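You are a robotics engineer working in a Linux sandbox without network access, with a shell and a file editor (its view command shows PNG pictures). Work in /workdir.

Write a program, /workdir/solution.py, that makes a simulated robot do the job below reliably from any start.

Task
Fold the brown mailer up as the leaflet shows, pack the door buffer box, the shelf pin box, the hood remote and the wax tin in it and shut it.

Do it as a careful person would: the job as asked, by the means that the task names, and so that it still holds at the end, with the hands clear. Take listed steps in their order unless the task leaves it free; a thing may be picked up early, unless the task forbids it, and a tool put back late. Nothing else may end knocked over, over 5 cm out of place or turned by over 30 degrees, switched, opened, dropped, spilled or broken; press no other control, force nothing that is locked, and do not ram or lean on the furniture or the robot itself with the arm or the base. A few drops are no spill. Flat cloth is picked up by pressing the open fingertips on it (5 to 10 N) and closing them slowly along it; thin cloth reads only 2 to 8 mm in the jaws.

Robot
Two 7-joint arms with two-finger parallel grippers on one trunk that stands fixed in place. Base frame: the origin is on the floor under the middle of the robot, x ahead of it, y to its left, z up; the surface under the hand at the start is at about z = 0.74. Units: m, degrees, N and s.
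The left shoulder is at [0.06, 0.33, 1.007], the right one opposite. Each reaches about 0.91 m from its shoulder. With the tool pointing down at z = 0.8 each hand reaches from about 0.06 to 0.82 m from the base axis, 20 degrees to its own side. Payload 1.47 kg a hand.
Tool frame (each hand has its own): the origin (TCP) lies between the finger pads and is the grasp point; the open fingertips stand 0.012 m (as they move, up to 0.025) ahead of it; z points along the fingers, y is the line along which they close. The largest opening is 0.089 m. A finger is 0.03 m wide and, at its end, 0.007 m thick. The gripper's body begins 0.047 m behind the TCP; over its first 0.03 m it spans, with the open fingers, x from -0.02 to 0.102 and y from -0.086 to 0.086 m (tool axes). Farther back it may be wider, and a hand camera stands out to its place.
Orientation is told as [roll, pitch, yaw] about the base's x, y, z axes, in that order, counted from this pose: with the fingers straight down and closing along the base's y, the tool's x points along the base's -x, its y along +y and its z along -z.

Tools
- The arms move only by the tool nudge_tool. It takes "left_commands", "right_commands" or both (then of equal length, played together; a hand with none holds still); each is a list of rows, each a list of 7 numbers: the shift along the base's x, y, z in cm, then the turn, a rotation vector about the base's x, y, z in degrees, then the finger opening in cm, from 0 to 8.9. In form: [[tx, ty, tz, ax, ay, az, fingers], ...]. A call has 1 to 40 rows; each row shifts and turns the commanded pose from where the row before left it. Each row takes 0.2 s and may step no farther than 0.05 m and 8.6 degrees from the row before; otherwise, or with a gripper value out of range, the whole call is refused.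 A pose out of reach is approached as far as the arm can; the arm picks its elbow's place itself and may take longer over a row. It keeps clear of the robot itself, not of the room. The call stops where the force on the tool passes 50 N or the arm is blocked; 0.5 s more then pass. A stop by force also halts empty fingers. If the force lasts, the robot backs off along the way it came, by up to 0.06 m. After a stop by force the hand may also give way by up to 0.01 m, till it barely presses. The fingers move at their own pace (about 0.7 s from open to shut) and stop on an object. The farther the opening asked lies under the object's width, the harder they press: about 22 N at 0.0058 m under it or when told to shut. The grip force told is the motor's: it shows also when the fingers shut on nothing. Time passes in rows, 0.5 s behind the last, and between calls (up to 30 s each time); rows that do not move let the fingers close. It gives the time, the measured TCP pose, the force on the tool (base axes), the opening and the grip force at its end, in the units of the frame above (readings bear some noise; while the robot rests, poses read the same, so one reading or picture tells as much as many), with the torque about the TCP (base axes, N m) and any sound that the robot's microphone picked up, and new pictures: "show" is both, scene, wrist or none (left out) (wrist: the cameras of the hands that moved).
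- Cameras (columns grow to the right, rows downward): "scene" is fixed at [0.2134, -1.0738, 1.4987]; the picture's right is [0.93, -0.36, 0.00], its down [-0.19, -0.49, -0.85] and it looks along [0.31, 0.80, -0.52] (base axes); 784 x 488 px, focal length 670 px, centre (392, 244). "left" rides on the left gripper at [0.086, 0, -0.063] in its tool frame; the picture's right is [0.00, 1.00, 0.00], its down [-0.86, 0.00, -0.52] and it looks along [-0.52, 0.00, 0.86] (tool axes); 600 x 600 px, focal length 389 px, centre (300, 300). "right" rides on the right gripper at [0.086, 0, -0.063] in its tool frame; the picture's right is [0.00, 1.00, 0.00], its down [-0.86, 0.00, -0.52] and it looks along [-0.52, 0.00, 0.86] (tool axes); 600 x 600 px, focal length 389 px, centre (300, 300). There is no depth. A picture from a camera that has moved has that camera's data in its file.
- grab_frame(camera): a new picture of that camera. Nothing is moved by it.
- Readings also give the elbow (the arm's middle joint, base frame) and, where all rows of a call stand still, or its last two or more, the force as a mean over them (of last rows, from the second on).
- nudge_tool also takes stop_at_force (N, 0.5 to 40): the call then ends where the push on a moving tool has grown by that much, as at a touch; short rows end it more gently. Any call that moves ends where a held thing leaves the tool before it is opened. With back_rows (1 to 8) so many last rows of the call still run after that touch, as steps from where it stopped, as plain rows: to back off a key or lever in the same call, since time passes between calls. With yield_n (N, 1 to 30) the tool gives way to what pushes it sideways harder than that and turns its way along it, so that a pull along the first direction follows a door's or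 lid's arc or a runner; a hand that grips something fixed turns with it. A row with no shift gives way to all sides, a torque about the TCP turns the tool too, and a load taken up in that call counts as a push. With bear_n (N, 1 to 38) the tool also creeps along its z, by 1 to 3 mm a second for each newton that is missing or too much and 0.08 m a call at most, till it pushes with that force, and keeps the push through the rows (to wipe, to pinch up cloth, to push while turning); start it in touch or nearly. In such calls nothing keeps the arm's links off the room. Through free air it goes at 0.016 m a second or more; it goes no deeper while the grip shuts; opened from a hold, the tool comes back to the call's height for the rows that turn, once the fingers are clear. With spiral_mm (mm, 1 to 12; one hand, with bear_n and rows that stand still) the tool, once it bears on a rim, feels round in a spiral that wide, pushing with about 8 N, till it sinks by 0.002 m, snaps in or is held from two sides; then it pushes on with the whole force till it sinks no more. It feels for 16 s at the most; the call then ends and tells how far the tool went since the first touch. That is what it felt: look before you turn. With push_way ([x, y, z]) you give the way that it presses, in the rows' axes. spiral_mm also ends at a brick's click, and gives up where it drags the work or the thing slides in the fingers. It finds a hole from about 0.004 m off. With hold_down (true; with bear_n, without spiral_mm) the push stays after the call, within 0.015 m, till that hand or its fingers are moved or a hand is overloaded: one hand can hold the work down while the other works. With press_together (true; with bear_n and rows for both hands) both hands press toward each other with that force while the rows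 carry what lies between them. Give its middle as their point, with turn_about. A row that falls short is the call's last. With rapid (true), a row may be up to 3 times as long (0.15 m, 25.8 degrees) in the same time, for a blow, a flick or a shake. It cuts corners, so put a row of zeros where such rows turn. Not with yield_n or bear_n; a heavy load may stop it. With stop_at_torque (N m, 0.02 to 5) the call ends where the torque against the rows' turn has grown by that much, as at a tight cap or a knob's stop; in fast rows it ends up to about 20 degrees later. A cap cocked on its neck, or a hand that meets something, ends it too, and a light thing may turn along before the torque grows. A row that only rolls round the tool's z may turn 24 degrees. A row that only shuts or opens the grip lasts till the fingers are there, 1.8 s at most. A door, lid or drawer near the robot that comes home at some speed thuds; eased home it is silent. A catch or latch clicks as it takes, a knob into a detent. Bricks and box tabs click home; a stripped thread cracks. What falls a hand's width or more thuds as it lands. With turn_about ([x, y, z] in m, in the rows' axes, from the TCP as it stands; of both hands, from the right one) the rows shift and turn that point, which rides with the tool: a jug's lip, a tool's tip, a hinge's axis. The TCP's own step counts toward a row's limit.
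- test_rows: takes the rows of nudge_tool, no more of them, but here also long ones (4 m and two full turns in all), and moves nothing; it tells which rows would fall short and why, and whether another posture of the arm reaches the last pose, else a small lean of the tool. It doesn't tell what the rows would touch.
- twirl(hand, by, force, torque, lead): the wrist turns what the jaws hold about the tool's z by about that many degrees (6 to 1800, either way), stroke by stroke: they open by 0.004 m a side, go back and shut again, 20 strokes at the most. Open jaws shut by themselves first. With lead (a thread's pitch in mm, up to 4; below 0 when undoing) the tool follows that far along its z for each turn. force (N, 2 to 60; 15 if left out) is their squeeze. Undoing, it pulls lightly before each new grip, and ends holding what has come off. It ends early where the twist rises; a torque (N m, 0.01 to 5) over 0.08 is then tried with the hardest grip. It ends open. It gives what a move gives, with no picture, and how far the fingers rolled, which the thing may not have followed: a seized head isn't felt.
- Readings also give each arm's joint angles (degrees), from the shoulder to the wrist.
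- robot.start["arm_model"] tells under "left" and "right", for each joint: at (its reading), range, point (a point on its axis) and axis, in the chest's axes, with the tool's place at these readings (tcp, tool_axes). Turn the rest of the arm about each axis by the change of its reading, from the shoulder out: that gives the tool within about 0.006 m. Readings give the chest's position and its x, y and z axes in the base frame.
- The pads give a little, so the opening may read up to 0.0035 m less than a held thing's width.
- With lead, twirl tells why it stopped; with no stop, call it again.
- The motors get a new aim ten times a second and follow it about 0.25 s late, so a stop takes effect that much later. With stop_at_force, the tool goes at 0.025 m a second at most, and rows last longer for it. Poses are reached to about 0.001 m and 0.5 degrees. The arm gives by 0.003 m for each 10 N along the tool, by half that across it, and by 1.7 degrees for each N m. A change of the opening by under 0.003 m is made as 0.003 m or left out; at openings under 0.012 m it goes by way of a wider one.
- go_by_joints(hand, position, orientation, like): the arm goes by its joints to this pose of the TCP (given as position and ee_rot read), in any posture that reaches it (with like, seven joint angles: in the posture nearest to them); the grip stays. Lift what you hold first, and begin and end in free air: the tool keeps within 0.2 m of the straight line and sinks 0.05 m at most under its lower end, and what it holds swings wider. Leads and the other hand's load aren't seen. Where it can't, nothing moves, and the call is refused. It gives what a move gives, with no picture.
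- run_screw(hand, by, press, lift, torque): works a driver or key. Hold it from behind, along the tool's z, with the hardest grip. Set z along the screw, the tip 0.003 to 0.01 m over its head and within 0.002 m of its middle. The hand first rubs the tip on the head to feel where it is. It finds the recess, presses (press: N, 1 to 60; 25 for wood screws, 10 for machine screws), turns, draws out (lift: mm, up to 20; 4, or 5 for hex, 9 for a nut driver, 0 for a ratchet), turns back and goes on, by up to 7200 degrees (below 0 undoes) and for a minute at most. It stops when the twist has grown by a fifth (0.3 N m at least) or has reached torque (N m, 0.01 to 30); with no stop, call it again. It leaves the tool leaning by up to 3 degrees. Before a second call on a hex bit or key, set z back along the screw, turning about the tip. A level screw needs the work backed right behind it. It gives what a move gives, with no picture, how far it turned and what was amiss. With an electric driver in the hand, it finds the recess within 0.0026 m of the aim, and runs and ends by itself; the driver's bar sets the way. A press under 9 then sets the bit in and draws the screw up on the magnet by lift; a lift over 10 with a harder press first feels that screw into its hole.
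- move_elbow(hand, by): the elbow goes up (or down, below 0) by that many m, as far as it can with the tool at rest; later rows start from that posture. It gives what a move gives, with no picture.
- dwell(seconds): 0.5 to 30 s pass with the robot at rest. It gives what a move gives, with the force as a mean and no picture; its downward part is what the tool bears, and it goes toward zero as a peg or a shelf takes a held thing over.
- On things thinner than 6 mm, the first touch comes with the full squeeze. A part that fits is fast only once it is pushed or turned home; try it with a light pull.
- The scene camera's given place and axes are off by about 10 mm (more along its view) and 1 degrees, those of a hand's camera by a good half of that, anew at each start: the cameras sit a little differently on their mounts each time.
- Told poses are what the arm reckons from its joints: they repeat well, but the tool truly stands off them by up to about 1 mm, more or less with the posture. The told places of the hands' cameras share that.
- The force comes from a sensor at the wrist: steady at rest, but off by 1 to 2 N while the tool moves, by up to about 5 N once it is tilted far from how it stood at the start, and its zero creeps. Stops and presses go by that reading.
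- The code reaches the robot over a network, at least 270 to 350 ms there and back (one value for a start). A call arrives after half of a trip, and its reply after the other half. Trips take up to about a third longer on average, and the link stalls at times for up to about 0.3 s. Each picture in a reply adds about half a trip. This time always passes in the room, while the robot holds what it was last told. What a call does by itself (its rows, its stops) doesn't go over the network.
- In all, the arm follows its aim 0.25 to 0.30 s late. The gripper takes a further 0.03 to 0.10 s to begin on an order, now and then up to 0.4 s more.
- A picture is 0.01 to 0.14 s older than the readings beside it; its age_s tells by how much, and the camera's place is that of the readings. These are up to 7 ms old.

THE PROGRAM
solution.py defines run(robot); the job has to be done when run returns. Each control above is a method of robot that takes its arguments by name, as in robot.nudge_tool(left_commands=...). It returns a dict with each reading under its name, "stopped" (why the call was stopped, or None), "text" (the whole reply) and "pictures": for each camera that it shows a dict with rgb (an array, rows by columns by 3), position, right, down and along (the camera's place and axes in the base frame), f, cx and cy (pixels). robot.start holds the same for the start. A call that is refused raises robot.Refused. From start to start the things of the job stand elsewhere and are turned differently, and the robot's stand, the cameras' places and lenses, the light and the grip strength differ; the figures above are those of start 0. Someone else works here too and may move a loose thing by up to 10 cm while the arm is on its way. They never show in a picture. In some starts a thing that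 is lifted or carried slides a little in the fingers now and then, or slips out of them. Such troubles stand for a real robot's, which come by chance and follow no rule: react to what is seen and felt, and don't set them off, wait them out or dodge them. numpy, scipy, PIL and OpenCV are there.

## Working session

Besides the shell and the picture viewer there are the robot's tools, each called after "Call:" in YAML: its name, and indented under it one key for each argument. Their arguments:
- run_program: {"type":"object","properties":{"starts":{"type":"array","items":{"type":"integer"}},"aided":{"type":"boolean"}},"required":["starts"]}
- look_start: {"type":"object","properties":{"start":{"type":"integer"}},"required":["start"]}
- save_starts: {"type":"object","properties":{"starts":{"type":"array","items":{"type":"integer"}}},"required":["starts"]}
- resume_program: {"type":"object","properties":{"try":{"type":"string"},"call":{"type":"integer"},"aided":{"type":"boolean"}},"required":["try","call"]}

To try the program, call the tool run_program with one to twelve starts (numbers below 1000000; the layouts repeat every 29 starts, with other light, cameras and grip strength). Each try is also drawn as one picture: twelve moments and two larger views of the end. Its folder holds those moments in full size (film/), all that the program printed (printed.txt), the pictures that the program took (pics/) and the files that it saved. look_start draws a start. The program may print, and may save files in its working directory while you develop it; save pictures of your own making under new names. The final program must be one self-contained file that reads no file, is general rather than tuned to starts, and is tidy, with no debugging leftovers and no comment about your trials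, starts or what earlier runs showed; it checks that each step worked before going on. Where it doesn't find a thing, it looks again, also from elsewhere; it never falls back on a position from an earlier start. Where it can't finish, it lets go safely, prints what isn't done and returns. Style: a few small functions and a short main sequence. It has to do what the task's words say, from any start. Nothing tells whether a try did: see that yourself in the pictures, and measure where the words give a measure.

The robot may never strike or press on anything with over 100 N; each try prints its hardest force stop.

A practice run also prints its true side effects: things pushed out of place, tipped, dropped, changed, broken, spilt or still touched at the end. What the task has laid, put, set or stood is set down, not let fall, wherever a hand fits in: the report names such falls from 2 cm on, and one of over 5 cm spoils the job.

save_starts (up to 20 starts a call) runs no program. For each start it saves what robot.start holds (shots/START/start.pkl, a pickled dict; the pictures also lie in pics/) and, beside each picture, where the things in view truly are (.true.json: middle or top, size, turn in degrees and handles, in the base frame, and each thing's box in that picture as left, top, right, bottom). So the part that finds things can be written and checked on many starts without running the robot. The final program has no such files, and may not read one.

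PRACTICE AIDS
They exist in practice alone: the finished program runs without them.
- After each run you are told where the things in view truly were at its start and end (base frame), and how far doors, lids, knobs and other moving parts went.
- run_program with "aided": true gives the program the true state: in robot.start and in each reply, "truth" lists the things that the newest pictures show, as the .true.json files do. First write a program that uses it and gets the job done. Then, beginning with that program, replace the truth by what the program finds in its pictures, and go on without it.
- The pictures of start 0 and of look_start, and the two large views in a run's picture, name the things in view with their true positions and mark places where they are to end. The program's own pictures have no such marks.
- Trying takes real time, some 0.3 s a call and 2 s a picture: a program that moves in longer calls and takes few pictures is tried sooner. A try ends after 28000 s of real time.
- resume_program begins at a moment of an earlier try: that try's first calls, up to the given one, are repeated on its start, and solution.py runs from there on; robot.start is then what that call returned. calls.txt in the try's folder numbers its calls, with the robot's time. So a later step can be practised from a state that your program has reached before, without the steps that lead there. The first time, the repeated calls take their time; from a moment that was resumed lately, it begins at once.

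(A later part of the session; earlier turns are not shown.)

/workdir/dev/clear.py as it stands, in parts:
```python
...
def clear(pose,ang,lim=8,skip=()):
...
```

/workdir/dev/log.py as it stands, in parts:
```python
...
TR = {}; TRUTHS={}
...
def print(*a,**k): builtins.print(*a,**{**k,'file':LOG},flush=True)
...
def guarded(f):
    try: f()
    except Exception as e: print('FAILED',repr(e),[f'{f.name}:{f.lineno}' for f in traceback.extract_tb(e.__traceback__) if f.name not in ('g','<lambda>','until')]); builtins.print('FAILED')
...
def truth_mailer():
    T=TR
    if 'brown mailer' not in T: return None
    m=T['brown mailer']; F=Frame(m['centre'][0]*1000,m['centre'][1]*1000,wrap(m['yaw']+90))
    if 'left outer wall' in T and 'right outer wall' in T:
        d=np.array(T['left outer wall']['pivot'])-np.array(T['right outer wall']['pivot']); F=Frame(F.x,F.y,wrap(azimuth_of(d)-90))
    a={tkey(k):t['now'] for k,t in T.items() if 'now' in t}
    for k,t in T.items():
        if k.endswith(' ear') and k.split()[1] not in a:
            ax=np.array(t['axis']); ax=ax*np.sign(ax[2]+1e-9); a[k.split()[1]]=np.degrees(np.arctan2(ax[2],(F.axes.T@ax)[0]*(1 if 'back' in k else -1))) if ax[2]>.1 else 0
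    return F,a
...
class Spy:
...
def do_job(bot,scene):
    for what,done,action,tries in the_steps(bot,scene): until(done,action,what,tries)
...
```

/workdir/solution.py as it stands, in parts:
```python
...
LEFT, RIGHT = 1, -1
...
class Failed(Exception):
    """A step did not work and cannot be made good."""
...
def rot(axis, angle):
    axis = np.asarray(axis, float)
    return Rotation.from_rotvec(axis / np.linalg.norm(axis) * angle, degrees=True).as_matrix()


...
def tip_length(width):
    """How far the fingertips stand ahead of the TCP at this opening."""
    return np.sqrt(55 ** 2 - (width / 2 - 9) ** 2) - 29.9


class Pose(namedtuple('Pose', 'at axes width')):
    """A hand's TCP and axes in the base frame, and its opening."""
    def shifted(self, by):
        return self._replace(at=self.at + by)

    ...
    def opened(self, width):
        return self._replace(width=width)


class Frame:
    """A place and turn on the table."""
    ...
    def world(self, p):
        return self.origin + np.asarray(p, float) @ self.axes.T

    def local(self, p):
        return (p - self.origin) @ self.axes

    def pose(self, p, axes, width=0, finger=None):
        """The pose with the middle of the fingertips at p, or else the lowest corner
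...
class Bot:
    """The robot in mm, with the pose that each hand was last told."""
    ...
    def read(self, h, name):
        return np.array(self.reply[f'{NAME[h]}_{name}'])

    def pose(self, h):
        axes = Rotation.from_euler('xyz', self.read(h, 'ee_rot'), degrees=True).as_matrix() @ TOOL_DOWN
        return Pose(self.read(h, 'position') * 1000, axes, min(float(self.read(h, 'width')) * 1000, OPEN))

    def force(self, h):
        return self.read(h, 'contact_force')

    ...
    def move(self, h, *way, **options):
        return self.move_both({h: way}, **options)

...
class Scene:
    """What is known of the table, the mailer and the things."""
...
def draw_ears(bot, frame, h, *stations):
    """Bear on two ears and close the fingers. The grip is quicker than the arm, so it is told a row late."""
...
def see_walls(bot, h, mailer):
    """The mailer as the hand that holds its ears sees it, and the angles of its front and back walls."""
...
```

```bash
cd /workdir; grep -nE "stand_walls_up|draw_ears|iron_top|roll_in|catch_flap" runs/096_start705/trace.txt | cut -c1-330 | head -60
```

```text
169:197 t489 draw_ears<stand_walls_up |L [-0.4 99.7 87.8] F[-0.9 -0. 0.6] w89 q[21 17 6 118 -2 46 117] T[0.4 4.4] -0.0 iR=20 feL=80 beL=79 oR=42 feR=78 beR=77 f=61 b=58
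170:198 t491 touch<draw_ears |L [-0. 99.9 74.3] F[-0.6 -0. 0.3] w89 q[21 19 6 118 -3 44 117] T[0.4 4.4] -0.0 iR=20 feL=80 beL=79 oR=42 feR=78 beR=77 f=61 b=58
171:199 t493 touch<draw_ears stopped in r |L [0.5 100.6 68.5] F[-1.1 -0. 1.4] w89 q[21 19 5 118 -3 43 117] T[0.4 4.4] -0.0 iR=20 feL=80 beL=79 oR=42 feR=78 f=61 b=58
172:200 t517 draw_ears<stand_walls_up |L [0.1 93. 56.] F[-1.2 0.7 5.6] w26 q[22 20 6 117 -3 43 118] T[0.5 3.4] -0.0 iR=20 feL=90 beL=87 oR=38 f=88 b=83
173:202 t520 draw_ears<stand_walls_up |L [0.1 98.2 86.1] F[-1. -0.1 0.5] w89 q[22 17 6 117 -2 45 117] T[0.5 3.4] -0.0 iR=20 feL=81 beL=79 oR=38 feR=78 beR=77 f=70 b=66
174:203 t521 touch<draw_ears |L [0.2 98.8 72.2] F[-0.7 -0.1 0.5] w89 q[22 19 5 118 -2 43 117] T[0.5 3.4] -0.0 iR=20 feL=81 beL=79 oR=38 feR=78 f=70 b=66
175:204 t523 touch<draw_ears stopped in r |L [0.7 99.2 67.5] F[-0.4 0.3 1.3] w89 q[22 19 5 118 -2 43 117] T[0.5 3.4] -0.0 iR=20 feL=81 beL=79 oR=38 feR=78 f=70 b=65
176:205 t530 draw_ears<stand_walls_up |L [-0.5 93.5 49.4] F[-1. 0.2 6.5] w14 q[22 20 5 118 -3 42 118] T[0.5 3.4] -0.0 iR=20 feL=86 beL=84 oR=37 f=91 b=89
177:207 t532 iron_top<fold_side |l [-0.5 93.5 49.4] F[-1.1 0.1 6.3] w14 |R [-7.9 -194.9 78.9] F[0.2 -0.6 0.2] w0 q[-24 11 42 129 -11 43 -153] T[0.5 3.4] -0.0 iR=20 feL=86 beL=84 oR=37 f=91 b=90
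178:208 t538 iron_top<fold_side |l [-0.7 93.7 49.] F[-0.7 0.4 5.5] w14 |R [-7.5 -90.5 71.5] F[-2. -5.6 11.2] w0 q[-10 22 41 119 -19 46 -136] T[1.4 5.5] -0.0 toR=31 iR=34 feL=87 beL=84 oR=90 feR=90 beR=90 f=91 b=91
179:209 t539 iron_top<fold_side |l [-0.7 93.7 49.] F[-0.7 0.7 5.5] w14 |R [-7.3 -87.4 67.5] F[0.9 -3.5 21.2] w0 q[-10 22 41 119 -20 45 -135] T[1.4 5.5] -0.0 toR=66 iR=26 feL=87 beL=84 oR=90 feR=90 beR=90 f=91 b=91
180:210 t540 iron_top<fold_side |l [-0.7 93.7 49.] F[-1.2 0.6 6.] w14 |R [-7.4 -88.8 68.6] F[1.1 -1. 6.7] w0 q[-10 22 41 119 -20 46 -136] T[1.4 5.5] -0.0 toR=61 iR=25 feL=87 beL=84 oR=89 feR=90 beR=90 f=91 b=91
194:226 t583 draw_ears<stand_walls_up |L [-0.8 98.9 86.5] F[-1. 0.3 0.8] w89 q[25 17 2 118 -1 45 115] T[0.4 2.7] 0.3 feL=81 beL=79 iR=21 f=70 b=66 toR=32
195:227 t584 touch<draw_ears |L [0.1 99. 72.6] F[-0.8 0.1 0.3] w89 q[25 19 2 118 -1 43 115] T[0.4 2.7] 0.3 feL=81 beL=79 f=70 b=66 iR=21 toR=32
196:228 t587 touch<draw_ears stopped in r |L [-0. 99.2 67.4] F[-0.8 0.2 1.4] w89 q[25 19 2 118 -1 42 115] T[0.4 2.7] 0.3 feL=81 beL=79 f=70 b=65 iR=21 toR=32
197:229 t597 draw_ears<stand_walls_up |L [-1.2 93.3 55.7] F[-0.7 0.3 5.6] w26 q[25 19 2 118 -1 43 115] T[0.4 2.7] 0.3 feL=88 beL=84 f=90 b=84 iR=21
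198:231 t600 draw_ears<stand_walls_up |L [-1.1 97.6 86.4] F[-0.9 -0.2 0.6] w89 q[25 17 2 117 0 46 116] T[0.4 2.7] 0.3 feL=81 beL=79 iR=21 f=70 b=66 toR=32
199:232 t601 touch<draw_ears |L [-1.1 97.2 72.2] F[-1.1 -0.1 0.6] w89 q[25 19 2 118 -1 44 116] T[0.4 2.7] 0.3 feL=81 beL=79 iR=21 f=70 b=66 toR=32
200:233 t603 touch<draw_ears stopped in r |L [-0.7 97.2 67.2] F[-0.7 0.3 1.1] w89 q[25 19 2 118 -1 43 116] T[0.4 2.7] 0.3 feL=81 beL=79 f=70 iR=21 b=66 toR=32
201:234 t624 draw_ears<stand_walls_up |L [-1.2 92.7 49.9] F[-0.2 0.1 6.9] w14 q[26 20 1 118 -1 42 117] T[0.4 2.7] 0.3 feL=85 beL=84 f=92 b=90 iR=21
202:236 t626 stand_walls_up<fold_side |L [-2.3 92.6 50.3] F[-0.2 0.4 4.8] w18 q[26 20 2 118 -1 42 116] T[0.4 2.7] 0.3 feL=85 beL=84 f=91 b=90 iR=21
203:238 t629 iron_top<fold_side |l [-2.4 92.6 50.4] F[-0.3 0.3 4.8] w18 |R [-7.5 -194.8 77.1] F[0. -0.4 0.] w0 q[-1 9 19 129 -4 43 -157] T[0.4 2.7] 0.5 feL=85 beL=84 iR=21 toR=32 oR=45 f=91 b=89
204:239 t634 iron_top<fold_side |l [-2.4 92.6 50.3] F[0.1 0.1 4.6] w18 |R [-7.4 -89.4 67.9] F[-2.1 -0.9 5.7] w0 q[8 18 22 119 -10 45 -142] T[0.4 2.7] 0.5 toR=67 iR=33 feL=85 beL=84 oR=81 feR=89 beR=89 f=91 b=89
205:240 t636 iron_top<fold_side |l [-2.3 92.6 50.3] F[0.3 0.1 4.5] w18 |R [-7.4 -88.4 64.] F[-0.5 -3.3 17.] w0 q[8 18 21 119 -10 43 -142] T[0.4 2.7] 0.5 toR=81 iR=33 feL=85 beL=84 oR=81 feR=89 beR=89 f=91 b=89
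206:241 t637 iron_top<fold_side |l [-2.4 92.6 50.3] F[-0.1 0.4 4.7] w18 |R [-7.2 -91. 65.5] F[-0.5 -1.2 4.3] w0 q[8 18 22 119 -10 44 -142] T[0.4 2.7] 0.5 toR=78 iR=30 feL=85 beL=84 oR=79 feR=89 beR=89 f=91 b=89
207:242 t640 iron_top<fold_side |l [-2.4 92.7 50.3] F[-0.3 0.5 4.9] w18 |R [-7.9 -103. 60.3] F[0.4 -0.7 0.9] w71 q[-3 17 27 127 8 33 -161] T[0.4 2.7] 0.5 toR=71 iR=32 oR=75 feL=85 feR=89 beL=84 beR=88 f=91 b=89
208:243 t644 roll_in<roll_till_it_clicks |l [-2.4 92.7 50.2] F[-0.4 0.4 4.9] w18 |R [-7.8 -84.5 13.6] F[-0.1 0.5 1.3] w34 q[11 25 19 120 -13 37 -139] T[0.4 2.7] 0.5 iR=60 oR=89 feR=90 toR=98 beR=90 feL=85 beL=84 f=91 b=89
209:244 t646 roll_in<roll_till_it_clicks |l [-2.3 92. 51.2] F[-0. 0.1 5.5] w18 |R [-7.1 -96.1 14.5] F[-1. -0.8 3.8] w10 q[9 24 19 121 -12 37 -141] T[1.5 -1.3] 0.5 iR=110 oR=90 feR=90 toR=70 beR=90 feL=82 beL=80 f=91 b=87
210:245 t647 grip<roll_in |l [-2.3 92. 51.1] F[0. 0. 5.8] w18 |R [-7. -96.2 14.5] F[-2. 0.1 3.9] w9 q[10 24 19 121 -13 37 -141] T[1.5 -1.3] 0.5 iR=110 oR=90 feR=90 toR=70 beR=90 feL=82 beL=80 f=91 b=87
211:246 t649 roll_in<roll_till_it_clicks |l [-2.4 92.1 51.1] F[0.1 0. 5.3] w18 |R [-7. -96.1 14.3] F[-0.6 -0.5 20.7] w9 q[9 24 19 121 -13 37 -141] T[1.5 -1.3] 0.5 iR=110 oR=90 feR=90 toR=70 beR=90 feL=81 beL=80 f=91 b=87
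212:247 t650 roll_in<roll_till_it_clicks |l [-2.4 92.1 51.1] F[-0.2 -0.1 5.8] w18 |R [-7. -96.1 14.3] F[0. -0.3 8.9] w9 q[9 24 19 121 -13 37 -141] T[1.5 -1.3] 0.5 iR=110 oR=90 feR=90 toR=70 beR=90 feL=81 beL=80 f=91 b=87
213:248 t653 grip<roll_in |l [-2.4 92. 51.1] F[-0.3 0.2 6.] w18 |R [-7.4 -96.3 15.6] F[-0.2 -0.5 0.1] w44 q[9 24 19 121 -13 37 -141] T[1.5 -2.3] 0.2 iR=110 oR=90 feR=90 toR=69 beR=90 feL=81 beL=79 f=91 b=87
214:249 t654 roll_in<roll_till_it_clicks |l [-2.4 92.1 50.7] F[-0.3 0.2 5.2] w18 |R [-9.3 -97.4 122.9] F[0.8 -0.9 0.3] w44 q[6 12 23 117 -6 52 -145] T[1.5 -2.3] 0.3 feL=81 beL=79 iR=65 toR=50 f=92 feR=88 b=87
215:250 t656 grip<roll_in |l [-2.5 92.1 50.7] F[-0.4 0.1 5.2] w18 |R [-9.3 -97.2 121.9] F[0.2 -0.6 -0.1] w0 q[6 12 23 117 -6 52 -145] T[1.5 -2.3] 0.3 feL=81 beL=79 iR=65 toR=50 f=92 feR=88 b=87
216:251 t657 roll_in<roll_till_it_clicks |l [-2.5 92.1 50.4] F[-0.5 0.3 5.3] w18 |R [-8. -96.5 78.3] F[0.1 -0.2 0.2] w0 q[7 17 22 119 -8 46 -144] T[1.5 -2.3] 0.2 iR=65 feL=81 beL=79 toR=50 feR=88 oR=50 beR=84 f=92 b=87
217:252 t659 roll_in<roll_till_it_clicks |l [-2.6 92.2 50.3] F[-0.3 0.3 4.8] w18 |R [-8.4 -96.3 65.7] F[-1.3 -1.5 2.9] w0 q[7 18 22 120 -9 44 -143] T[1.5 -2.3] 0.2 iR=66 feL=81 beL=79 toR=54 feR=88 oR=50 beR=84 f=92 b=87
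218:253 t661 roll_in<roll_till_it_clicks |l [-2.8 92.2 50.3] F[0.1 0. 4.5] w18 |R [-8.5 -96. 64.6] F[-1.7 -0.8 31.1] w0 q[7 18 22 121 -9 42 -143] T[1.5 -2.3] 0.2 iR=69 feL=81 toR=51 beL=79 feR=88 oR=50 beR=85 f=92 b=87
219:254 t662 roll_in<roll_till_it_clicks |l [-3. 92.3 50.3] F[0.2 0.1 4.2] w18 |R [-8.5 -96. 64.5] F[-3.1 -2.2 39.7] w0 q[7 18 22 121 -9 42 -143] T[1.5 -2.3] 0.2 iR=70 feL=81 toR=50 beL=79 feR=88 oR=50 beR=85 f=92 b=87
220:255 t664 let_up<roll_in |l [-2.8 92.3 50.1] F[-0.5 0.3 5.] w18 |R [-6.4 -95.7 65.8] F[-0.7 -1. 1.3] w0 q[7 18 22 119 -10 44 -143] T[1.5 -2.3] 0.5 iR=70 feL=81 beL=79 toR=50 feR=88 oR=50 beR=85 f=92 b=87
221:256 t666 let_up<roll_in |l [-2.7 92.3 50.] F[-0.4 0.3 4.6] w18 |R [-8.4 -95.2 124.5] F[0.8 -0.6 0.] w0 q[6 11 24 118 -5 51 -146] T[1.5 -2.3] 0.3 feL=81 beL=79 iR=65 toR=50 f=92 feR=88 b=87
222:257 t668 catch_flap<<genexpr> |l [-2.7 92.4 50.] F[-0.8 1.1 5.4] w18 |R [-7.9 -123.8 123.6] F[-0.3 -0.3 0.2] w80 q[-19 7 39 129 22 40 -176] T[1.5 -2.3] 0.5 feL=81 beL=79 iR=65 toR=50 oR=50 feR=88 f=92 b=87
223:258 t672 catch_flap<<genexpr> |l [-2.8 92.6 50.5] F[-0.8 1. 5.8] w18 |R [-7. -62.7 67.9] F[-0.7 -2.9 0.1] w80 q[-11 20 38 127 11 28 -163] T[1.5 -1.3] 0.5 iR=64 toR=51 feL=81 beL=79 oR=90 feR=90 beR=90 f=92 b=87
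224:259 t676 roll_in<<genexpr> |l [-2.7 92.2 50.3] F[-0.5 0.4 5.3] w18 |R [-7.6 -82.5 14.9] F[0.2 0.1 0.6] w33 q[7 26 24 119 -17 38 -136] T[1.2 6.7] 0.2 iR=93 oR=89 feR=90 toR=69 beR=89 feL=91 beL=87 f=91 b=88
225:260 t678 roll_in<<genexpr> |l [-2.4 92.1 50.7] F[-0.3 -0.1 6.1] w18 |R [-7.5 -93.1 14.1] F[0.4 2.3 1.1] w9 q[5 25 24 121 -16 37 -138] T[1.4 0.7] 0.2 iR=111 oR=90 feR=90 toR=69 beR=90 feL=84 beL=80 f=91 b=87
226:261 t679 grip<roll_in |l [-2.4 92.1 50.7] F[-0.4 -0.1 5.7] w18 |R [-7.5 -93.1 14.1] F[0.3 2.3 1.4] w9 q[5 25 24 121 -16 37 -138] T[1.4 0.7] 0.2 iR=111 oR=90 feR=90 toR=69 beR=90 feL=84 beL=80 f=91 b=87
227:262 t681 roll_in<<genexpr> |l [-2.5 92.1 50.7] F[0. -0.2 5.6] w18 |R [-7.5 -93.2 13.9] F[0.7 1.5 16.7] w9 q[5 25 24 121 -17 36 -138] T[1.4 0.7] 0.2 iR=110 oR=90 feR=90 toR=70 beR=90 feL=84 beL=80 f=91 b=87
228:263 t683 roll_in<<genexpr> |l [-2.5 92.1 50.7] F[-0.3 -0.2 5.9] w18 |R [-7.4 -93.2 13.8] F[-0.4 2.1 5.5] w9 q[5 25 24 121 -17 36 -138] T[1.4 0.7] 0.2 iR=110 oR=90 feR=90 toR=70 beR=90 feL=84 beL=80 f=91 b=87
229:264 t684 grip<roll_in |l [-2.5 92.1 50.7] F[-0.6 -0. 6.] w18 |R [-7.8 -93.5 15.4] F[0.3 -0.2 -0.1] w44 q[5 25 24 121 -17 36 -138] T[1.4 0.7] -0.1 iR=110 oR=90 feR=90 toR=69 beR=90 feL=84 beL=80 f=91 b=87
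230:265 t686 roll_in<<genexpr> |l [-2.6 92.1 50.2] F[-0.3 -0.3 5.] w18 |R [-9.1 -95.5 123.7] F[0. -0.7 -0.2] w44 q[1 12 29 117 -8 52 -144] T[1.4 0.7] 0.3 feL=84 beL=80 iR=66 toR=50 f=92 feR=88 b=87
231:266 t688 grip<roll_in |l [-2.6 92.2 50.1] F[-0.4 -0. 5.1] w18 |R [-9.3 -95.1 122.6] F[0.4 -0.2 -0.1] w0 q[1 12 29 117 -8 52 -144] T[1.4 0.7] 0.3 feL=84 beL=80 iR=66 toR=50 f=92 feR=88 b=87
232:267 t689 roll_in<<genexpr> |l [-2.6 92.2 50.] F[-0.4 -0.1 5.4] w18 |R [-8. -94.6 79.2] F[0. -0.2 0.1] w0 q[2 17 27 119 -11 46 -142] T[1.4 0.7] -0.1 iR=66 feL=84 beL=80 toR=50 feR=88 oR=51 beR=84 f=92 b=87
233:268 t691 roll_in<<genexpr> |l [-2.6 92.3 50.] F[-0.2 0.2 5.1] w18 |R [-8. -94.9 66.1] F[0.2 -0.3 0.2] w0 q[2 19 27 120 -12 44 -141] T[1.4 0.7] -0.1 iR=66 feL=83 toR=53 beL=80 feR=88 oR=49 beR=84 f=92 b=87
234:269 t693 roll_in<<genexpr> |l [-2.9 92.3 50.] F[0.2 -0.1 4.3] w18 |R [-8. -94.3 64.3] F[-0.3 -1.1 29.2] w0 q[2 18 27 121 -12 42 -141] T[1.4 0.7] -0.1 iR=68 feL=83 toR=52 beL=80 feR=88 oR=49 beR=84 f=92 b=87
235:270 t694 roll_in<<genexpr> |l [-3. 92.4 49.9] F[0.3 -0.1 4.2] w18 |R [-8. -94.3 64.2] F[-0.2 -1.2 39.] w0 q[2 18 27 121 -12 42 -141] T[1.4 0.7] -0.1 iR=69 feL=83 toR=51 beL=80 feR=88 oR=49 beR=84 f=92 b=87
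236:271 t696 let_up<roll_in |l [-3.1 92.6 49.9] F[-0.5 0.2 4.5] w18 |R [-6.9 -94.2 65.6] F[-0.5 -1.5 1.4] w0 q[2 19 27 119 -12 44 -141] T[1.4 0.7] -0.1 iR=69 feL=83 toR=51 beL=80 feR=88 oR=49 beR=85 f=92 b=88
237:272 t698 let_up<roll_in |l [-3. 92.7 49.9] F[-0.5 0.2 4.7] w18 |R [-8.8 -94.6 123.6] F[-0.1 -0.7 -0.1] w0 q[0 12 29 118 -7 50 -144] T[1.4 0.7] 0.3 feL=83 beL=80 iR=66 toR=51 f=92 feR=88 b=87
238:273 t699 catch_flap<<genexpr> |l [-3. 92.7 49.9] F[-1.2 1.2 5.8] w18 |R [-8.4 -125.5 122.9] F[0.3 -0.4 0.1] w80 q[-21 7 40 129 22 40 -175] T[1.4 0.7] -0.1 feL=83 beL=80 iR=66 toR=51 oR=49 f=92 b=87
239:274 t704 catch_flap<<genexpr> |l [-2.9 92.8 50.4] F[-0.6 0.6 5.6] w18 |R [-7.9 -63.6 66.8] F[-0.3 -3.2 0.3] w80 q[-12 21 39 127 10 28 -162] T[1.4 0.7] -0.1 iR=65 toR=50 feL=83 oR=86 beL=80 feR=89 beR=89 f=92 b=87
240:275 t708 roll_in<<genexpr> |l [-3. 92.5 50.4] F[-0.9 0.4 5.6] w18 |R [-7.4 -83.4 14.4] F[-0. 0.5 0.5] w34 q[6 26 24 119 -17 38 -137] T[1.3 4.7] -0.1 iR=92 oR=88 feR=90 toR=68 beR=89 feL=88 beL=83 f=91 b=87
241:276 t710 roll_in<<genexpr> |l [-2.5 92.4 50.6] F[-0.4 -0.2 5.4] w18 |R [-8.1 -94.4 13.8] F[1.3 1.6 1.8] w9 q[4 25 24 121 -16 37 -138] T[1.5 -0.3] -0.1 iR=111 oR=90 feR=90 toR=69 beR=90 feL=81 beL=78 f=91 b=87
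```

```bash
cd /workdir
sed -n 1,110p src/a_geo.py; cat dev/clear.py | head -60
```

```text
"""Fold the roll-end mailer, pack the four things in it and shut it.

Lengths are in mm and angles in degrees. A hand or a side is +1 (left) or -1 (right).
The mailer's own axes are u (toward the lid), v (to its left) and z (up from the table),
with the origin under the middle of its floor.
"""
from collections import namedtuple
from functools import partial
from itertools import permutations

import cv2
import numpy as np
from scipy.spatial.transform import Rotation

LEFT, RIGHT = 1, -1
BOTH = (LEFT, RIGHT)
NAME = {LEFT: 'left', RIGHT: 'right'}
TABLE = 740.0
OPEN = 89
FAR = 680  # from a shoulder; beyond it an upright hand is at the end of its reach
UP = np.array([0.0, 0.0, 1.0])
TOOL_DOWN = np.diag([-1.0, 1.0, -1.0])
ramp = np.interp


class Failed(Exception):
    """A step did not work and cannot be made good."""


# ---------------------------------------------------------------- geometry

def sin(a):
    return np.sin(np.radians(a))


def cos(a):
    return np.cos(np.radians(a))


def wrap(a, low=-180):
    return (a - low) % 360 + low


def vec(*parts):
    return np.array(parts, float)


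def level(azimuth):
    return vec(cos(azimuth), sin(azimuth), 0)


def azimuth_of(d):
    return np.degrees(np.arctan2(d[1], d[0]))


def rot(axis, angle):
    axis = np.asarray(axis, float)
    return Rotation.from_rotvec(axis / np.linalg.norm(axis) * angle, degrees=True).as_matrix()


def turn_of(matrix):
    return Rotation.from_matrix(matrix).as_rotvec(degrees=True)


def span(a, b, step):
    return np.linspace(a, b, int(abs(b - a) / step) + 2)


def attitude(camera, lean=0, toward=0):
    """Fingers down, the hand's camera at an azimuth, its body leaning toward another."""
    return rot(level(toward + 90), lean) @ rot(UP, camera - 180) @ TOOL_DOWN


def leaning(camera, lean):
    """The same with the lean as a level vector."""
    return attitude(camera, np.linalg.norm(lean), azimuth_of(lean))


def lean_of(axes):
    """The lean of an attitude as a level vector."""
    return level(azimuth_of(-axes[:, 2])) * np.degrees(np.arccos(min(-axes[2, 2], 1)))


def roll_of(h, axes):
    """The camera's azimuth, mirrored for the left hand, in the range that the wrist can pass through."""
    upright = leaning(180, lean_of(axes)).T @ axes
    return wrap(-h * (180 - azimuth_of(upright[:, 0])), -145)


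def tip_length(width):
    """How far the fingertips stand ahead of the TCP at this opening."""
    return np.sqrt(55 ** 2 - (width / 2 - 9) ** 2) - 29.9


class Pose(namedtuple('Pose', 'at axes width')):
    """A hand's TCP and axes in the base frame, and its opening."""

    def shifted(self, by):
        return self._replace(at=self.at + by)

    def at_height(self, z):
        return self._replace(at=vec(*self.at[:2], TABLE + z))

    def opened(self, width):
        return self._replace(width=width)


class Frame:
    """A place and turn on the table."""

import numpy as np, cv2
from scipy.spatial import cKDTree
from lib import *
def mir(P,s): return [(u,s*v) for u,v in P]
PAN={'base':(None,(0,0),(1,0),[(-59,-98.3),(59,-98.3),(59,98.3),(-59,98.3)]),
 'fw':('base',(-59,0),(-1,0),[(-59,-95),(-121,-95),(-121,95),(-59,95)]),
 'bw':('base',(59,0),(1,0),[(59,-95),(122,-95),(122,95),(59,95)]),
 'l':('bw',(122,0),(1,0),[(122,-87),(237,-87),(237,87),(122,87)]),
 'tf':('l',(237,0),(1,0),[(237,-82.5),(275,-82.5),(289,-77),(295,-62),(295,62),(289,77),(275,82.5),(237,82.5)])}
for n,s in (('l',1),('r',-1)):
    E=[(61,95),(119,95),(117,125),(104,149.5),(61,149.5)]
    PAN[n+'fe']=('fw',(0,s*95),(0,s),mir([(-u,v) for u,v in E],s)); PAN[n+'be']=('bw',(0,s*95),(0,s),mir(E,s))
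    PAN[n+'wi']=('l',(0,s*86.5),(0,s),mir([(124,86.5),(128,106),(139,124),(156,137),(175,141.5),(213,141.5),(231,86.5)],s))
    PAN[n+'ow']=('base',(0,s*98.3),(0,s),mir([(-60,98.3),(60,98.3),(60,161.4),(-60,161.4)],s))
    PAN[n+'wt']=(n+'ow',(0,s*161.4),(0,s),mir([(-57,161.4),(57,161.4),(57,168.1),(-57,168.1)],s))
    PAN[n+'iw']=(n+'wt',(0,s*168.1),(0,s),mir([(-56.5,168.1),(56.5,168.1),(53.5,229),(-53.5,229)],s))
def fill(poly,d=2.5):
    P=np.array(poly,'f4'); lo,hi=P.min(0),P.max(0)
    g=[(u,v) for u in np.arange(lo[0],hi[0],d) for v in np.arange(lo[1],hi[1],d) if cv2.pointPolygonTest(P,(float(u),float(v)),False)>=0]
    for a,b in zip(P,np.roll(P,1,0)): g+=list(np.linspace(a,b,int(np.linalg.norm(a-b)/1.5)+2))
    return np.c_[np.array(g),np.full(len(g),1.5)]
PTS={k:fill(v[3]) for k,v in PAN.items()}
def place(ang):
    T={}
    for k,(par,h,o,_) in PAN.items():
        R,t=T[par] if par else (np.eye(3),np.zeros(3)); h=np.array([*h,1.5]); Q=rot(np.cross([*o,0],[0,0,1]),ang.get(k,0))
        T[k]=(R@Q,t+R@(h-Q@h))
    return T
def panels(ang): return {k:PTS[k]@R.T+t for k,(R,t) in place(ang).items()}
def loft(secs,d=4):
    out=[]
    for (z0,*a),(z1,*b) in zip(secs,secs[1:]):
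        for t in np.linspace(0,1,int(abs(z1-z0)/d)+2):
            x0,x1,y0,y1=np.array(a)*(1-t)+np.array(b)*t; z=z0+(z1-z0)*t
            xs=np.linspace(x0,x1,int(abs(x1-x0)/d)+2); ys=np.linspace(y0,y1,int(abs(y1-y0)/d)+2)
            out+=[(x,y,z) for x in xs for y in ys if t in(0,1) or x in(x0,x1) or y in(y0,y1)]
    return np.array(out)
def tube(a,b,r,d=5):
    a,b=np.array(a,float),np.array(b,float); n=(b-a)/np.linalg.norm(b-a); u=np.cross(n,[.3,1,.1]); u/=np.linalg.norm(u); v=np.cross(n,u)
    return np.array([p+r*(u*np.cos(t)+v*np.sin(t)) for p in np.linspace(a,b,int(np.linalg.norm(b-a)/d)+2) for t in np.arange(0,6.28,d/r)])
cam=loft([(-14,-15,15,-16,16),(14,-15,15,-16,16)])@rot('y',-31).T+[89,0,-68]
FIX={'body':np.r_[loft([(-47,-20,20,-46,46),(-77,-24,24,-50,50),(-125,-36,36,-45,45)],6),tube((0,0,-125),(0,0,-270),39,8)],'block':loft([(-85,-59,-35,-16,16),(-127,-59,-35,-16,16)],6),'cam':np.r_[cam,tube((35,0,-122),(85,0,-78),6)]}
from functools import lru_cache
@lru_cache(None)
def hand(w):
    z=tiplen(w); h=w/2; H=dict(FIX)
    for n,s in (('+',1),('-',-1)):
        H['tip'+n]=loft([(z,-15,15,h,h+7),(z-25,-15,15,h,h+18)],2.5)*[1,s,1]
        H['fin'+n]=np.r_[loft([(z-25,-15,15,h,h+18),(z-61,-15,15,h+5,h+34),(z-68,-15,15,h+5,h+33)]),tube((0,h+27,z-61),(0,35,-91),8)]*[1,s,1]
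    return H
Z=Frame(0,0,0,0)
def hpts(pose): return {k:P@pose[1].T+pose[0] for k,P in hand(round(pose[2])).items()}
def clear(pose,ang,lim=8,skip=()):
    H=hpts(pose); out={}
    for k,P in panels(ang).items():
        if k in skip: continue
        T=cKDTree(P)
        for n,Q in H.items():
            d=T.query(Q,distance_upper_bound=lim+2)[0].min()-1.5
            if d<lim: out[n+'/'+k]=round(d)
```

```bash
cd /workdir; cat > dev/x.py <<'EOF'
def now(bot,tag,F):
    tr=bot.reply.get('truth'); tr=tr['things'] if isinstance(tr,dict) else tr; keepTR=dict(TR); TR.clear(); TR.update({t['name'].replace('brown mailer ',''):t for t in tr})
    t=truth_mailer(); TR.clear(); TR.update(keepTR); A=t[1]
    print(f'  X {bot.robot.n} {tag:14s} f={A.get("front",-9):.1f} b={A.get("back",-9):.1f} lid={A.get("lid",-9):.0f} ears {A.get(("front ear",1),-9):.0f} {A.get(("back ear",1),-9):.0f} tip{t[0].local(bot.tip(LEFT))} w{bot.pose(LEFT).width:.1f} F{F.axes.T@bot.force(LEFT)}')
def tilted(pose,F,a):
    tip=pose.at+pose.axes[:,2]*tip_length(pose.width); R=rot(F.axes[:,1],a)
    return Pose(tip+R@(pose.at-tip),R@pose.axes,pose.width)
_dp=drawing_pose
def stand_walls_up(bot, scene, h):
    global drawing_pose
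    draw_ears(bot, scene.frame, h, (44, 54, 2), (44, 84, 3))
    mailer,_,_=see_walls(bot,h,scene.mailer); F=mailer.frame
    def draw(shift,tilt=0,st=((33, 66, 3), (38, 88, 4.5), (43, 92, 4.5))):
        global drawing_pose
        drawing_pose=lambda *a:tilted(_dp(*a),F,tilt)
        draw_ears(bot, Frame(*F.world((shift, 0, 0))[:2], F.yaw), h, *st); drawing_pose=_dp
        now(bot,f'draw {shift} {tilt} {st[-1]}',F)
    def ease(tag,du,dz,dw,da,n=3):
        for _ in range(n):
            p=tilted(bot.aim[h].shifted(F.axes@(du,0,dz)),F,da); bot.move(h,p.opened(p.width+dw),step=1.5); now(bot,tag,F)
    now(bot,'first',F)
    draw(-0.5); ease('z',0,1,0,0)
    draw(-0.5); ease('u-',-1.5,0,0,0)
    draw(-0.5); ease('u+',1.5,0,0,0)
    draw(-0.5); ease('tilt+',0,0.3,0,2.5)
    draw(-0.5); ease('front out',-1.5,0,3,0)
    draw(3); draw(-4)
    draw(0,5); draw(0,-5)
    for sh in (-0.5,2):
        draw(sh,0,((33, 66, 3), (38, 86, 4))); see_walls(bot,h,mailer)
        draw(sh,0,((33, 66, 3), (43, 86, 4.5)))
    raise Failed('experiment')
def run(robot):
    bot=Bot(Spy(robot))
    def f():
        do_job(bot,Scene(bot)); builtins.print('DONE')
    guarded(f)
EOF
dev/mk2.sh dev/log.py dev/x.py; python3 -c "import ast;ast.parse(open('solution.py').read())"; cat dev/mk2.sh
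```

```text
#!/bin/bash
cd /workdir; cat src/*.py "$@" > solution.py; python3 -c "import ast;ast.parse(open('solution.py').read())"
```

Call:
run_program:
  starts: [705,686,669,642]
  aided: true

```text
start 705: the program ran to its end; ended at 768 s after 270 calls; force stops 0; side effects: wb box left back ear is still touched; wb box left dust is still touched; picture: runs/097_start705/film.png
truly, at the start (base frame, m): brown mailer middle [0.575, 0.005, 0.741], turned -93.0 degrees; door buffer box middle [0.558, -0.285, 0.748], turned -85.0 degrees; brown mailer inside top [0.579, 0.005, 0.743], turned -93.0 degrees; shelf pin box middle [0.52, 0.307, 0.749], turned -121.0 degrees; hood remote middle [0.719, -0.296, 0.748], turned -163.0 degrees; wax tin middle [0.716, 0.243, 0.749], turned 23.0 degrees; brown mailer left front ear middle [0.493, 0.131, 0.741], turned to -0.0 degrees (shut 90.0, open 0.0); brown mailer left inner wall middle [0.587, 0.204, 0.741], turned to 0.0 degrees (shut 90.0, open 0.0); brown mailer left wall top middle [0.585, 0.169, 0.741], turned to 0.0 degrees (shut 90.0, open 0.0); brown mailer left outer wall middle [0.583, 0.135, 0.741], turned to -0.0 degrees (shut 90.0, open 0.0); brown mailer right front ear middle [0.479, -0.111, 0.741], turned to -0.0 degrees (shut 90.0, open 0.0); brown mailer front wall middle [0.485, 0.01, 0.741], turned to 0.0 degrees (shut 90.0, open 0.0); brown mailer left back ear middle [0.671, 0.121, 0.741], turned to 0.0 degrees (shut 90.0, open 0.0); brown mailer right inner wall middle [0.564, -0.194, 0.741], turned to 0.0 degrees (shut 90.0, open 0.0); brown mailer right wall top middle [0.566, -0.16, 0.741], turned to 0.0 degrees (shut 90.0, open 0.0); brown mailer right outer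 wall middle [0.568, -0.125, 0.741], turned to -0.0 degrees (shut 90.0, open 0.0)
truly, at the end (base frame, m): brown mailer middle [0.508, 0.003, 0.742], turned -91.0 degrees; door buffer box middle [0.598, -0.295, 0.748], turned -86.0 degrees; brown mailer inside top [0.512, 0.003, 0.743], turned -91.0 degrees; hood remote middle [0.719, -0.296, 0.748], turned -163.0 degrees; wax tin middle [0.716, 0.243, 0.749], turned 23.0 degrees; brown mailer right inner wall middle [0.504, -0.166, 0.811], turned to 19.8 degrees (shut 90.0, open 0.0); brown mailer left back ear middle [0.545, 0.098, 0.773], turned to 88.2 degrees (shut 90.0, open 0.0); brown mailer left front ear middle [0.466, 0.104, 0.779], turned to 80.0 degrees (shut 90.0, open 0.0); brown mailer left lid wing middle [0.581, 0.112, 0.862], turned to -0.2 degrees (shut 90.0, open 0.0); brown mailer right wall top middle [0.504, -0.147, 0.783], turned to 1.2 degrees (shut 90.0, open 0.0); brown mailer left outer wall middle [0.512, 0.133, 0.742], turned to 0.0 degrees (shut 90.0, open 0.0); brown mailer left wall top middle [0.513, 0.168, 0.742], turned to -0.1 degrees (shut 90.0, open 0.0); brown mailer right outer wall middle [0.505, -0.12, 0.761], turned to 38.1 degrees (shut 90.0, open 0.0); brown mailer right lid wing middle [0.575, -0.109, 0.862], turned to 1.2 degrees (shut 90.0, open 0.0); brown mailer back wall middle [0.568, 0.002, 0.773], turned to 87.9 degrees (shut 90.0, open 0.0); brown mailer lid middle [0.578, 0.001, 0.861], turned to -6.4 degrees (shut 90.0, open 0.0)
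truly, parts that move: brown mailer left front ear turns from 90 (shut) to 0 (open) degrees: -0 at the start, -2.7 to 137.5 on the way, 80 at the end; brown mailer left inner wall turns from 90 (shut) to 0 (open) degrees: 0 at the start, 0 to 0.1 on the way, 0 at the end; brown mailer left wall top turns from 90 (shut) to 0 (open) degrees: 0 at the start, -0.1 to 0 on the way, -0.1 at the end; brown mailer left outer wall turns from 90 (shut) to 0 (open) degrees: -0 at the start, -0 to -0 on the way, 0 at the end; brown mailer right front ear turns from 90 (shut) to 0 (open) degrees: -0 at the start, -2.7 to 132.5 on the way, 78 at the end; brown mailer front wall turns from 90 (shut) to 0 (open) degrees: 0 at the start, 0 to 136.3 on the way, 91.6 at the end; brown mailer left back ear turns from 90 (shut) to 0 (open) degrees: 0 at the start, -2.2 to 135.6 on the way, 88.2 at the end; brown mailer right inner wall turns from 90 (shut) to 0 (open) degrees: 0 at the start, 0 to 44.6 on the way, 19.8 at the end
FAILED

start 686: the program ran to its end; ended at 737 s after 264 calls; force stops 0; side effects: wb box left back ear is still touched; wb box lid is still touched; wb box left dust is still touched; wb box right inner is still touched; picture: runs/097_start686/film.png
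truly, at the start (base frame, m): brown mailer middle [0.516, 0.009, 0.741], turned -106.0 degrees; door buffer box middle [0.564, -0.283, 0.748], turned -31.0 degrees; brown mailer inside top [0.52, 0.008, 0.743], turned -106.0 degrees; shelf pin box middle [0.519, 0.371, 0.749], turned -179.0 degrees; hood remote middle [0.833, -0.191, 0.748], turned -49.0 degrees; wax tin middle [0.588, 0.299, 0.749], turned 160.0 degrees; brown mailer left front ear middle [0.463, 0.15, 0.741], turned to -0.0 degrees (shut 90.0, open 0.0); brown mailer left inner wall middle [0.57, 0.201, 0.741], turned to 0.0 degrees (shut 90.0, open 0.0); brown mailer left wall top middle [0.561, 0.168, 0.741], turned to 0.0 degrees (shut 90.0, open 0.0); brown mailer left outer wall middle [0.551, 0.135, 0.741], turned to -0.0 degrees (shut 90.0, open 0.0); brown mailer front wall middle [0.43, 0.034, 0.741], turned to 0.0 degrees (shut 90.0, open 0.0); brown mailer left back ear middle [0.635, 0.102, 0.741], turned to 0.0 degrees (shut 90.0, open 0.0); brown mailer right front ear middle [0.398, -0.083, 0.741], turned to -0.0 degrees (shut 90.0, open 0.0); brown mailer right wall top middle [0.472, -0.149, 0.741], turned to 0.0 degrees (shut 90.0, open 0.0); brown mailer right outer wall middle [0.481, -0.116, 0.741], turned to -0.0 degrees (shut 90.0, open 0.0); brown mailer right inner wall middle [0.463, -0.182, 0.741], turned to 0.0 degrees (shut 90.0, open 0.0)
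truly, at the end (base frame, m): brown mailer middle [0.481, 0.012, 0.741], turned -91.0 degrees; door buffer box middle [0.588, -0.279, 0.748], turned -30.0 degrees; brown mailer inside top [0.485, 0.012, 0.743], turned -91.0 degrees; shelf pin box middle [0.519, 0.371, 0.749], turned -179.0 degrees; hood remote middle [0.707, -0.234, 0.748], turned -50.0 degrees; brown mailer right inner wall middle [0.479, -0.157, 0.812], turned to 22.0 degrees (shut 90.0, open 0.0); brown mailer left back ear middle [0.517, 0.108, 0.773], turned to 86.3 degrees (shut 90.0, open 0.0); brown mailer left front ear middle [0.438, 0.112, 0.779], turned to 79.9 degrees (shut 90.0, open 0.0); brown mailer right wall top middle [0.479, -0.139, 0.783], turned to 1.2 degrees (shut 90.0, open 0.0); brown mailer left lid wing middle [0.554, 0.121, 0.862], turned to -0.9 degrees (shut 90.0, open 0.0); brown mailer left outer wall middle [0.483, 0.142, 0.742], turned to 0.0 degrees (shut 90.0, open 0.0); brown mailer left wall top middle [0.484, 0.176, 0.742], turned to -0.1 degrees (shut 90.0, open 0.0); brown mailer right outer wall middle [0.48, -0.112, 0.761], turned to 38.1 degrees (shut 90.0, open 0.0); brown mailer right lid wing middle [0.55, -0.1, 0.862], turned to 1.2 degrees (shut 90.0, open 0.0); brown mailer back wall middle [0.542, 0.011, 0.773], turned to 87.9 degrees (shut 90.0, open 0.0); brown mailer lid middle [0.552, 0.011, 0.861], turned to -7.0 degrees (shut 90.0, open 0.0)
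truly, parts that move: brown mailer left front ear turns from 90 (shut) to 0 (open) degrees: -0 at the start, -1.3 to 138.1 on the way, 79.9 at the end; brown mailer left inner wall turns from 90 (shut) to 0 (open) degrees: 0 at the start, 0 to 0.1 on the way, 0.1 at the end; brown mailer left wall top turns from 90 (shut) to 0 (open) degrees: 0 at the start, -0.1 to 0.1 on the way, -0.1 at the end; brown mailer left outer wall turns from 90 (shut) to 0 (open) degrees: -0 at the start, -0.2 to 0.4 on the way, 0 at the end; brown mailer front wall turns from 90 (shut) to 0 (open) degrees: 0 at the start, 0 to 135.2 on the way, 90.5 at the end; brown mailer left back ear turns from 90 (shut) to 0 (open) degrees: 0 at the start, -2.4 to 133.5 on the way, 86.3 at the end; brown mailer right front ear turns from 90 (shut) to 0 (open) degrees: -0 at the start, -1.3 to 135.9 on the way, 79.2 at the end; brown mailer right wall top turns from 90 (shut) to 0 (open) degrees: 0 at the start, -0.7 to 14.5 on the way, 1.2 at the end
FAILED

start 669: the program ran to its end; ended at 718 s after 272 calls; force stops 0; side effects: wb box left back ear is still touched; wb box left dust is still touched; wb box right inner is still touched; picture: runs/097_start669/film.png
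truly, at the start (base frame, m): brown mailer middle [0.597, -0.004, 0.741], turned -122.0 degrees; door buffer box middle [0.566, -0.354, 0.748], turned -64.0 degrees; brown mailer inside top [0.601, -0.006, 0.743], turned -122.0 degrees; shelf pin box middle [0.645, 0.301, 0.749], turned -39.0 degrees; hood remote middle [0.758, -0.341, 0.748], turned 136.0 degrees; wax tin middle [0.475, 0.198, 0.749], turned 122.0 degrees; brown mailer front wall middle [0.521, 0.045, 0.741], turned to 0.0 degrees (shut 90.0, open 0.0); brown mailer left front ear middle [0.587, 0.147, 0.741], turned to -0.0 degrees (shut 90.0, open 0.0); brown mailer right inner wall middle [0.491, -0.172, 0.741], turned to 0.0 degrees (shut 90.0, open 0.0); brown mailer right wall top middle [0.509, -0.143, 0.741], turned to 0.0 degrees (shut 90.0, open 0.0); brown mailer right outer wall middle [0.528, -0.113, 0.741], turned to -0.0 degrees (shut 90.0, open 0.0); brown mailer right front ear middle [0.457, -0.058, 0.741], turned to -0.0 degrees (shut 90.0, open 0.0); brown mailer left outer wall middle [0.667, 0.106, 0.741], turned to -0.0 degrees (shut 90.0, open 0.0); brown mailer right back ear middle [0.608, -0.154, 0.741], turned to 0.0 degrees (shut 90.0, open 0.0); brown mailer left wall top middle [0.686, 0.136, 0.741], turned to 0.0 degrees (shut 90.0, open 0.0); brown mailer left inner wall middle [0.704, 0.165, 0.741], turned to 0.0 degrees (shut 90.0, open 0.0)
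truly, at the end (base frame, m): brown mailer middle [0.483, -0.002, 0.742], turned -90.0 degrees; door buffer box middle [0.566, -0.354, 0.748], turned -64.0 degrees; brown mailer inside top [0.487, -0.002, 0.743], turned -90.0 degrees; shelf pin box middle [0.645, 0.301, 0.749], turned -39.0 degrees; hood remote middle [0.711, -0.34, 0.748], turned 137.0 degrees; wax tin middle [0.475, 0.372, 0.749], turned 122.0 degrees; brown mailer right inner wall middle [0.483, -0.169, 0.813], turned to 22.2 degrees (shut 90.0, open 0.0); brown mailer left back ear middle [0.517, 0.094, 0.773], turned to 88.4 degrees (shut 90.0, open 0.0); brown mailer left front ear middle [0.438, 0.098, 0.779], turned to 80.0 degrees (shut 90.0, open 0.0); brown mailer right wall top middle [0.483, -0.152, 0.783], turned to 1.2 degrees (shut 90.0, open 0.0); brown mailer left lid wing middle [0.554, 0.108, 0.862], turned to -1.0 degrees (shut 90.0, open 0.0); brown mailer left outer wall middle [0.483, 0.128, 0.742], turned to 0.0 degrees (shut 90.0, open 0.0); brown mailer left wall top middle [0.483, 0.163, 0.742], turned to -0.1 degrees (shut 90.0, open 0.0); brown mailer right outer wall middle [0.483, -0.125, 0.761], turned to 38.9 degrees (shut 90.0, open 0.0); brown mailer right lid wing middle [0.553, -0.112, 0.862], turned to 1.2 degrees (shut 90.0, open 0.0); brown mailer back wall middle [0.543, -0.002, 0.773], turned to 88.1 degrees (shut 90.0, open 0.0)
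truly, parts that move: brown mailer front wall turns from 90 (shut) to 0 (open) degrees: 0 at the start, 0 to 135.2 on the way, 92.3 at the end; brown mailer left front ear turns from 90 (shut) to 0 (open) degrees: -0 at the start, -1.3 to 137.2 on the way, 80 at the end; brown mailer right inner wall turns from 90 (shut) to 0 (open) degrees: 0 at the start, 0 to 49.4 on the way, 22.2 at the end; brown mailer right wall top turns from 90 (shut) to 0 (open) degrees: 0 at the start, -0.7 to 14.9 on the way, 1.2 at the end; brown mailer right outer wall turns from 90 (shut) to 0 (open) degrees: -0 at the start, -0.1 to 89.1 on the way, 38.9 at the end; brown mailer right front ear turns from 90 (shut) to 0 (open) degrees: -0 at the start, -1.4 to 137.7 on the way, 80.1 at the end; brown mailer left outer wall turns from 90 (shut) to 0 (open) degrees: -0 at the start, -0.3 to 0.8 on the way, 0 at the end; brown mailer right back ear turns from 90 (shut) to 0 (open) degrees: 0 at the start, -1.1 to 133 on the way, 77.1 at the end
FAILED

start 642: the program ran to its end; ended at 810 s after 287 calls; force stops 0; side effects: wb box left back ear is still touched; wb box lid is still touched; wb box left dust is still touched; wb box right inner is still touched; picture: runs/097_start642/film.png
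truly, at the start (base frame, m): brown mailer middle [0.612, 0.052, 0.741], turned 57.0 degrees; door buffer box middle [0.512, -0.327, 0.748], turned -156.0 degrees; brown mailer inside top [0.609, 0.054, 0.743], turned 57.0 degrees; shelf pin box middle [0.518, 0.341, 0.749], turned -41.0 degrees; hood remote middle [0.676, -0.352, 0.748], turned 89.0 degrees; wax tin middle [0.8, 0.291, 0.749], turned 24.0 degrees; brown mailer left inner wall middle [0.505, -0.116, 0.741], turned to 0.0 degrees (shut 90.0, open 0.0); brown mailer left wall top middle [0.523, -0.087, 0.741], turned to 0.0 degrees (shut 90.0, open 0.0); brown mailer left outer wall middle [0.542, -0.057, 0.741], turned to -0.0 degrees (shut 90.0, open 0.0); brown mailer left front ear middle [0.622, -0.098, 0.741], turned to -0.0 degrees (shut 90.0, open 0.0); brown mailer lid middle [0.461, 0.149, 0.741], turned to -0.0 degrees (shut 90.0, open 0.0); brown mailer tuck flap middle [0.39, 0.195, 0.741], turned to -0.0 degrees (shut 90.0, open 0.0); brown mailer left lid wing middle [0.401, 0.056, 0.741], turned to 0.0 degrees (shut 90.0, open 0.0); brown mailer right lid wing middle [0.521, 0.242, 0.741], turned to 0.0 degrees (shut 90.0, open 0.0); brown mailer left back ear middle [0.472, -0.002, 0.741], turned to 0.0 degrees (shut 90.0, open 0.0); brown mailer back wall middle [0.536, 0.101, 0.741], turned to -0.0 degrees (shut 90.0, open 0.0)
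truly, at the end (base frame, m): brown mailer middle [0.483, 0.05, 0.741], turned -90.0 degrees; door buffer box middle [0.512, -0.327, 0.748], turned -156.0 degrees; brown mailer inside top [0.487, 0.05, 0.743], turned -90.0 degrees; shelf pin box middle [0.583, 0.357, 0.749], turned -42.0 degrees; hood remote middle [0.676, -0.352, 0.748], turned 89.0 degrees; wax tin middle [0.71, 0.327, 0.749], turned 24.0 degrees; brown mailer right inner wall middle [0.484, -0.118, 0.812], turned to 20.7 degrees (shut 90.0, open 0.0); brown mailer left back ear middle [0.516, 0.146, 0.772], turned to 88.4 degrees (shut 90.0, open 0.0); brown mailer left front ear middle [0.437, 0.15, 0.779], turned to 78.7 degrees (shut 90.0, open 0.0); brown mailer right wall top middle [0.484, -0.1, 0.783], turned to 1.2 degrees (shut 90.0, open 0.0); brown mailer left lid wing middle [0.552, 0.161, 0.862], turned to -0.9 degrees (shut 90.0, open 0.0); brown mailer left outer wall middle [0.482, 0.18, 0.742], turned to 0.1 degrees (shut 90.0, open 0.0); brown mailer left wall top middle [0.482, 0.215, 0.742], turned to -0.1 degrees (shut 90.0, open 0.0); brown mailer right outer wall middle [0.484, -0.073, 0.761], turned to 38.7 degrees (shut 90.0, open 0.0); brown mailer back wall middle [0.543, 0.051, 0.773], turned to 88.5 degrees (shut 90.0, open 0.0); brown mailer right lid wing middle [0.552, -0.06, 0.862], turned to 1.2 degrees (shut 90.0, open 0.0)
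truly, parts that move: brown mailer left inner wall turns from 90 (shut) to 0 (open) degrees: 0 at the start, 0 to 0.2 on the way, 0.1 at the end; brown mailer left wall top turns from 90 (shut) to 0 (open) degrees: 0 at the start, -0.1 to 0.1 on the way, -0.1 at the end; brown mailer left outer wall turns from 90 (shut) to 0 (open) degrees: -0 at the start, -0.4 to 0.5 on the way, 0.1 at the end; brown mailer left front ear turns from 90 (shut) to 0 (open) degrees: -0 at the start, -1.3 to 135.8 on the way, 78.7 at the end; brown mailer lid turns from 90 (shut) to 0 (open) degrees: -0 at the start, -1.9 to 16.8 on the way, 3.1 at the end; brown mailer tuck flap turns from 90 (shut) to 0 (open) degrees: -0 at the start, -0 to -0 on the way, 0 at the end; brown mailer left lid wing turns from 90 (shut) to 0 (open) degrees: 0 at the start, -0.9 to 0 on the way, -0.9 at the end; brown mailer right lid wing turns from 90 (shut) to 0 (open) degrees: 0 at the start, -1.3 to 12.7 on the way, 1.2 at the end
FAILED
```

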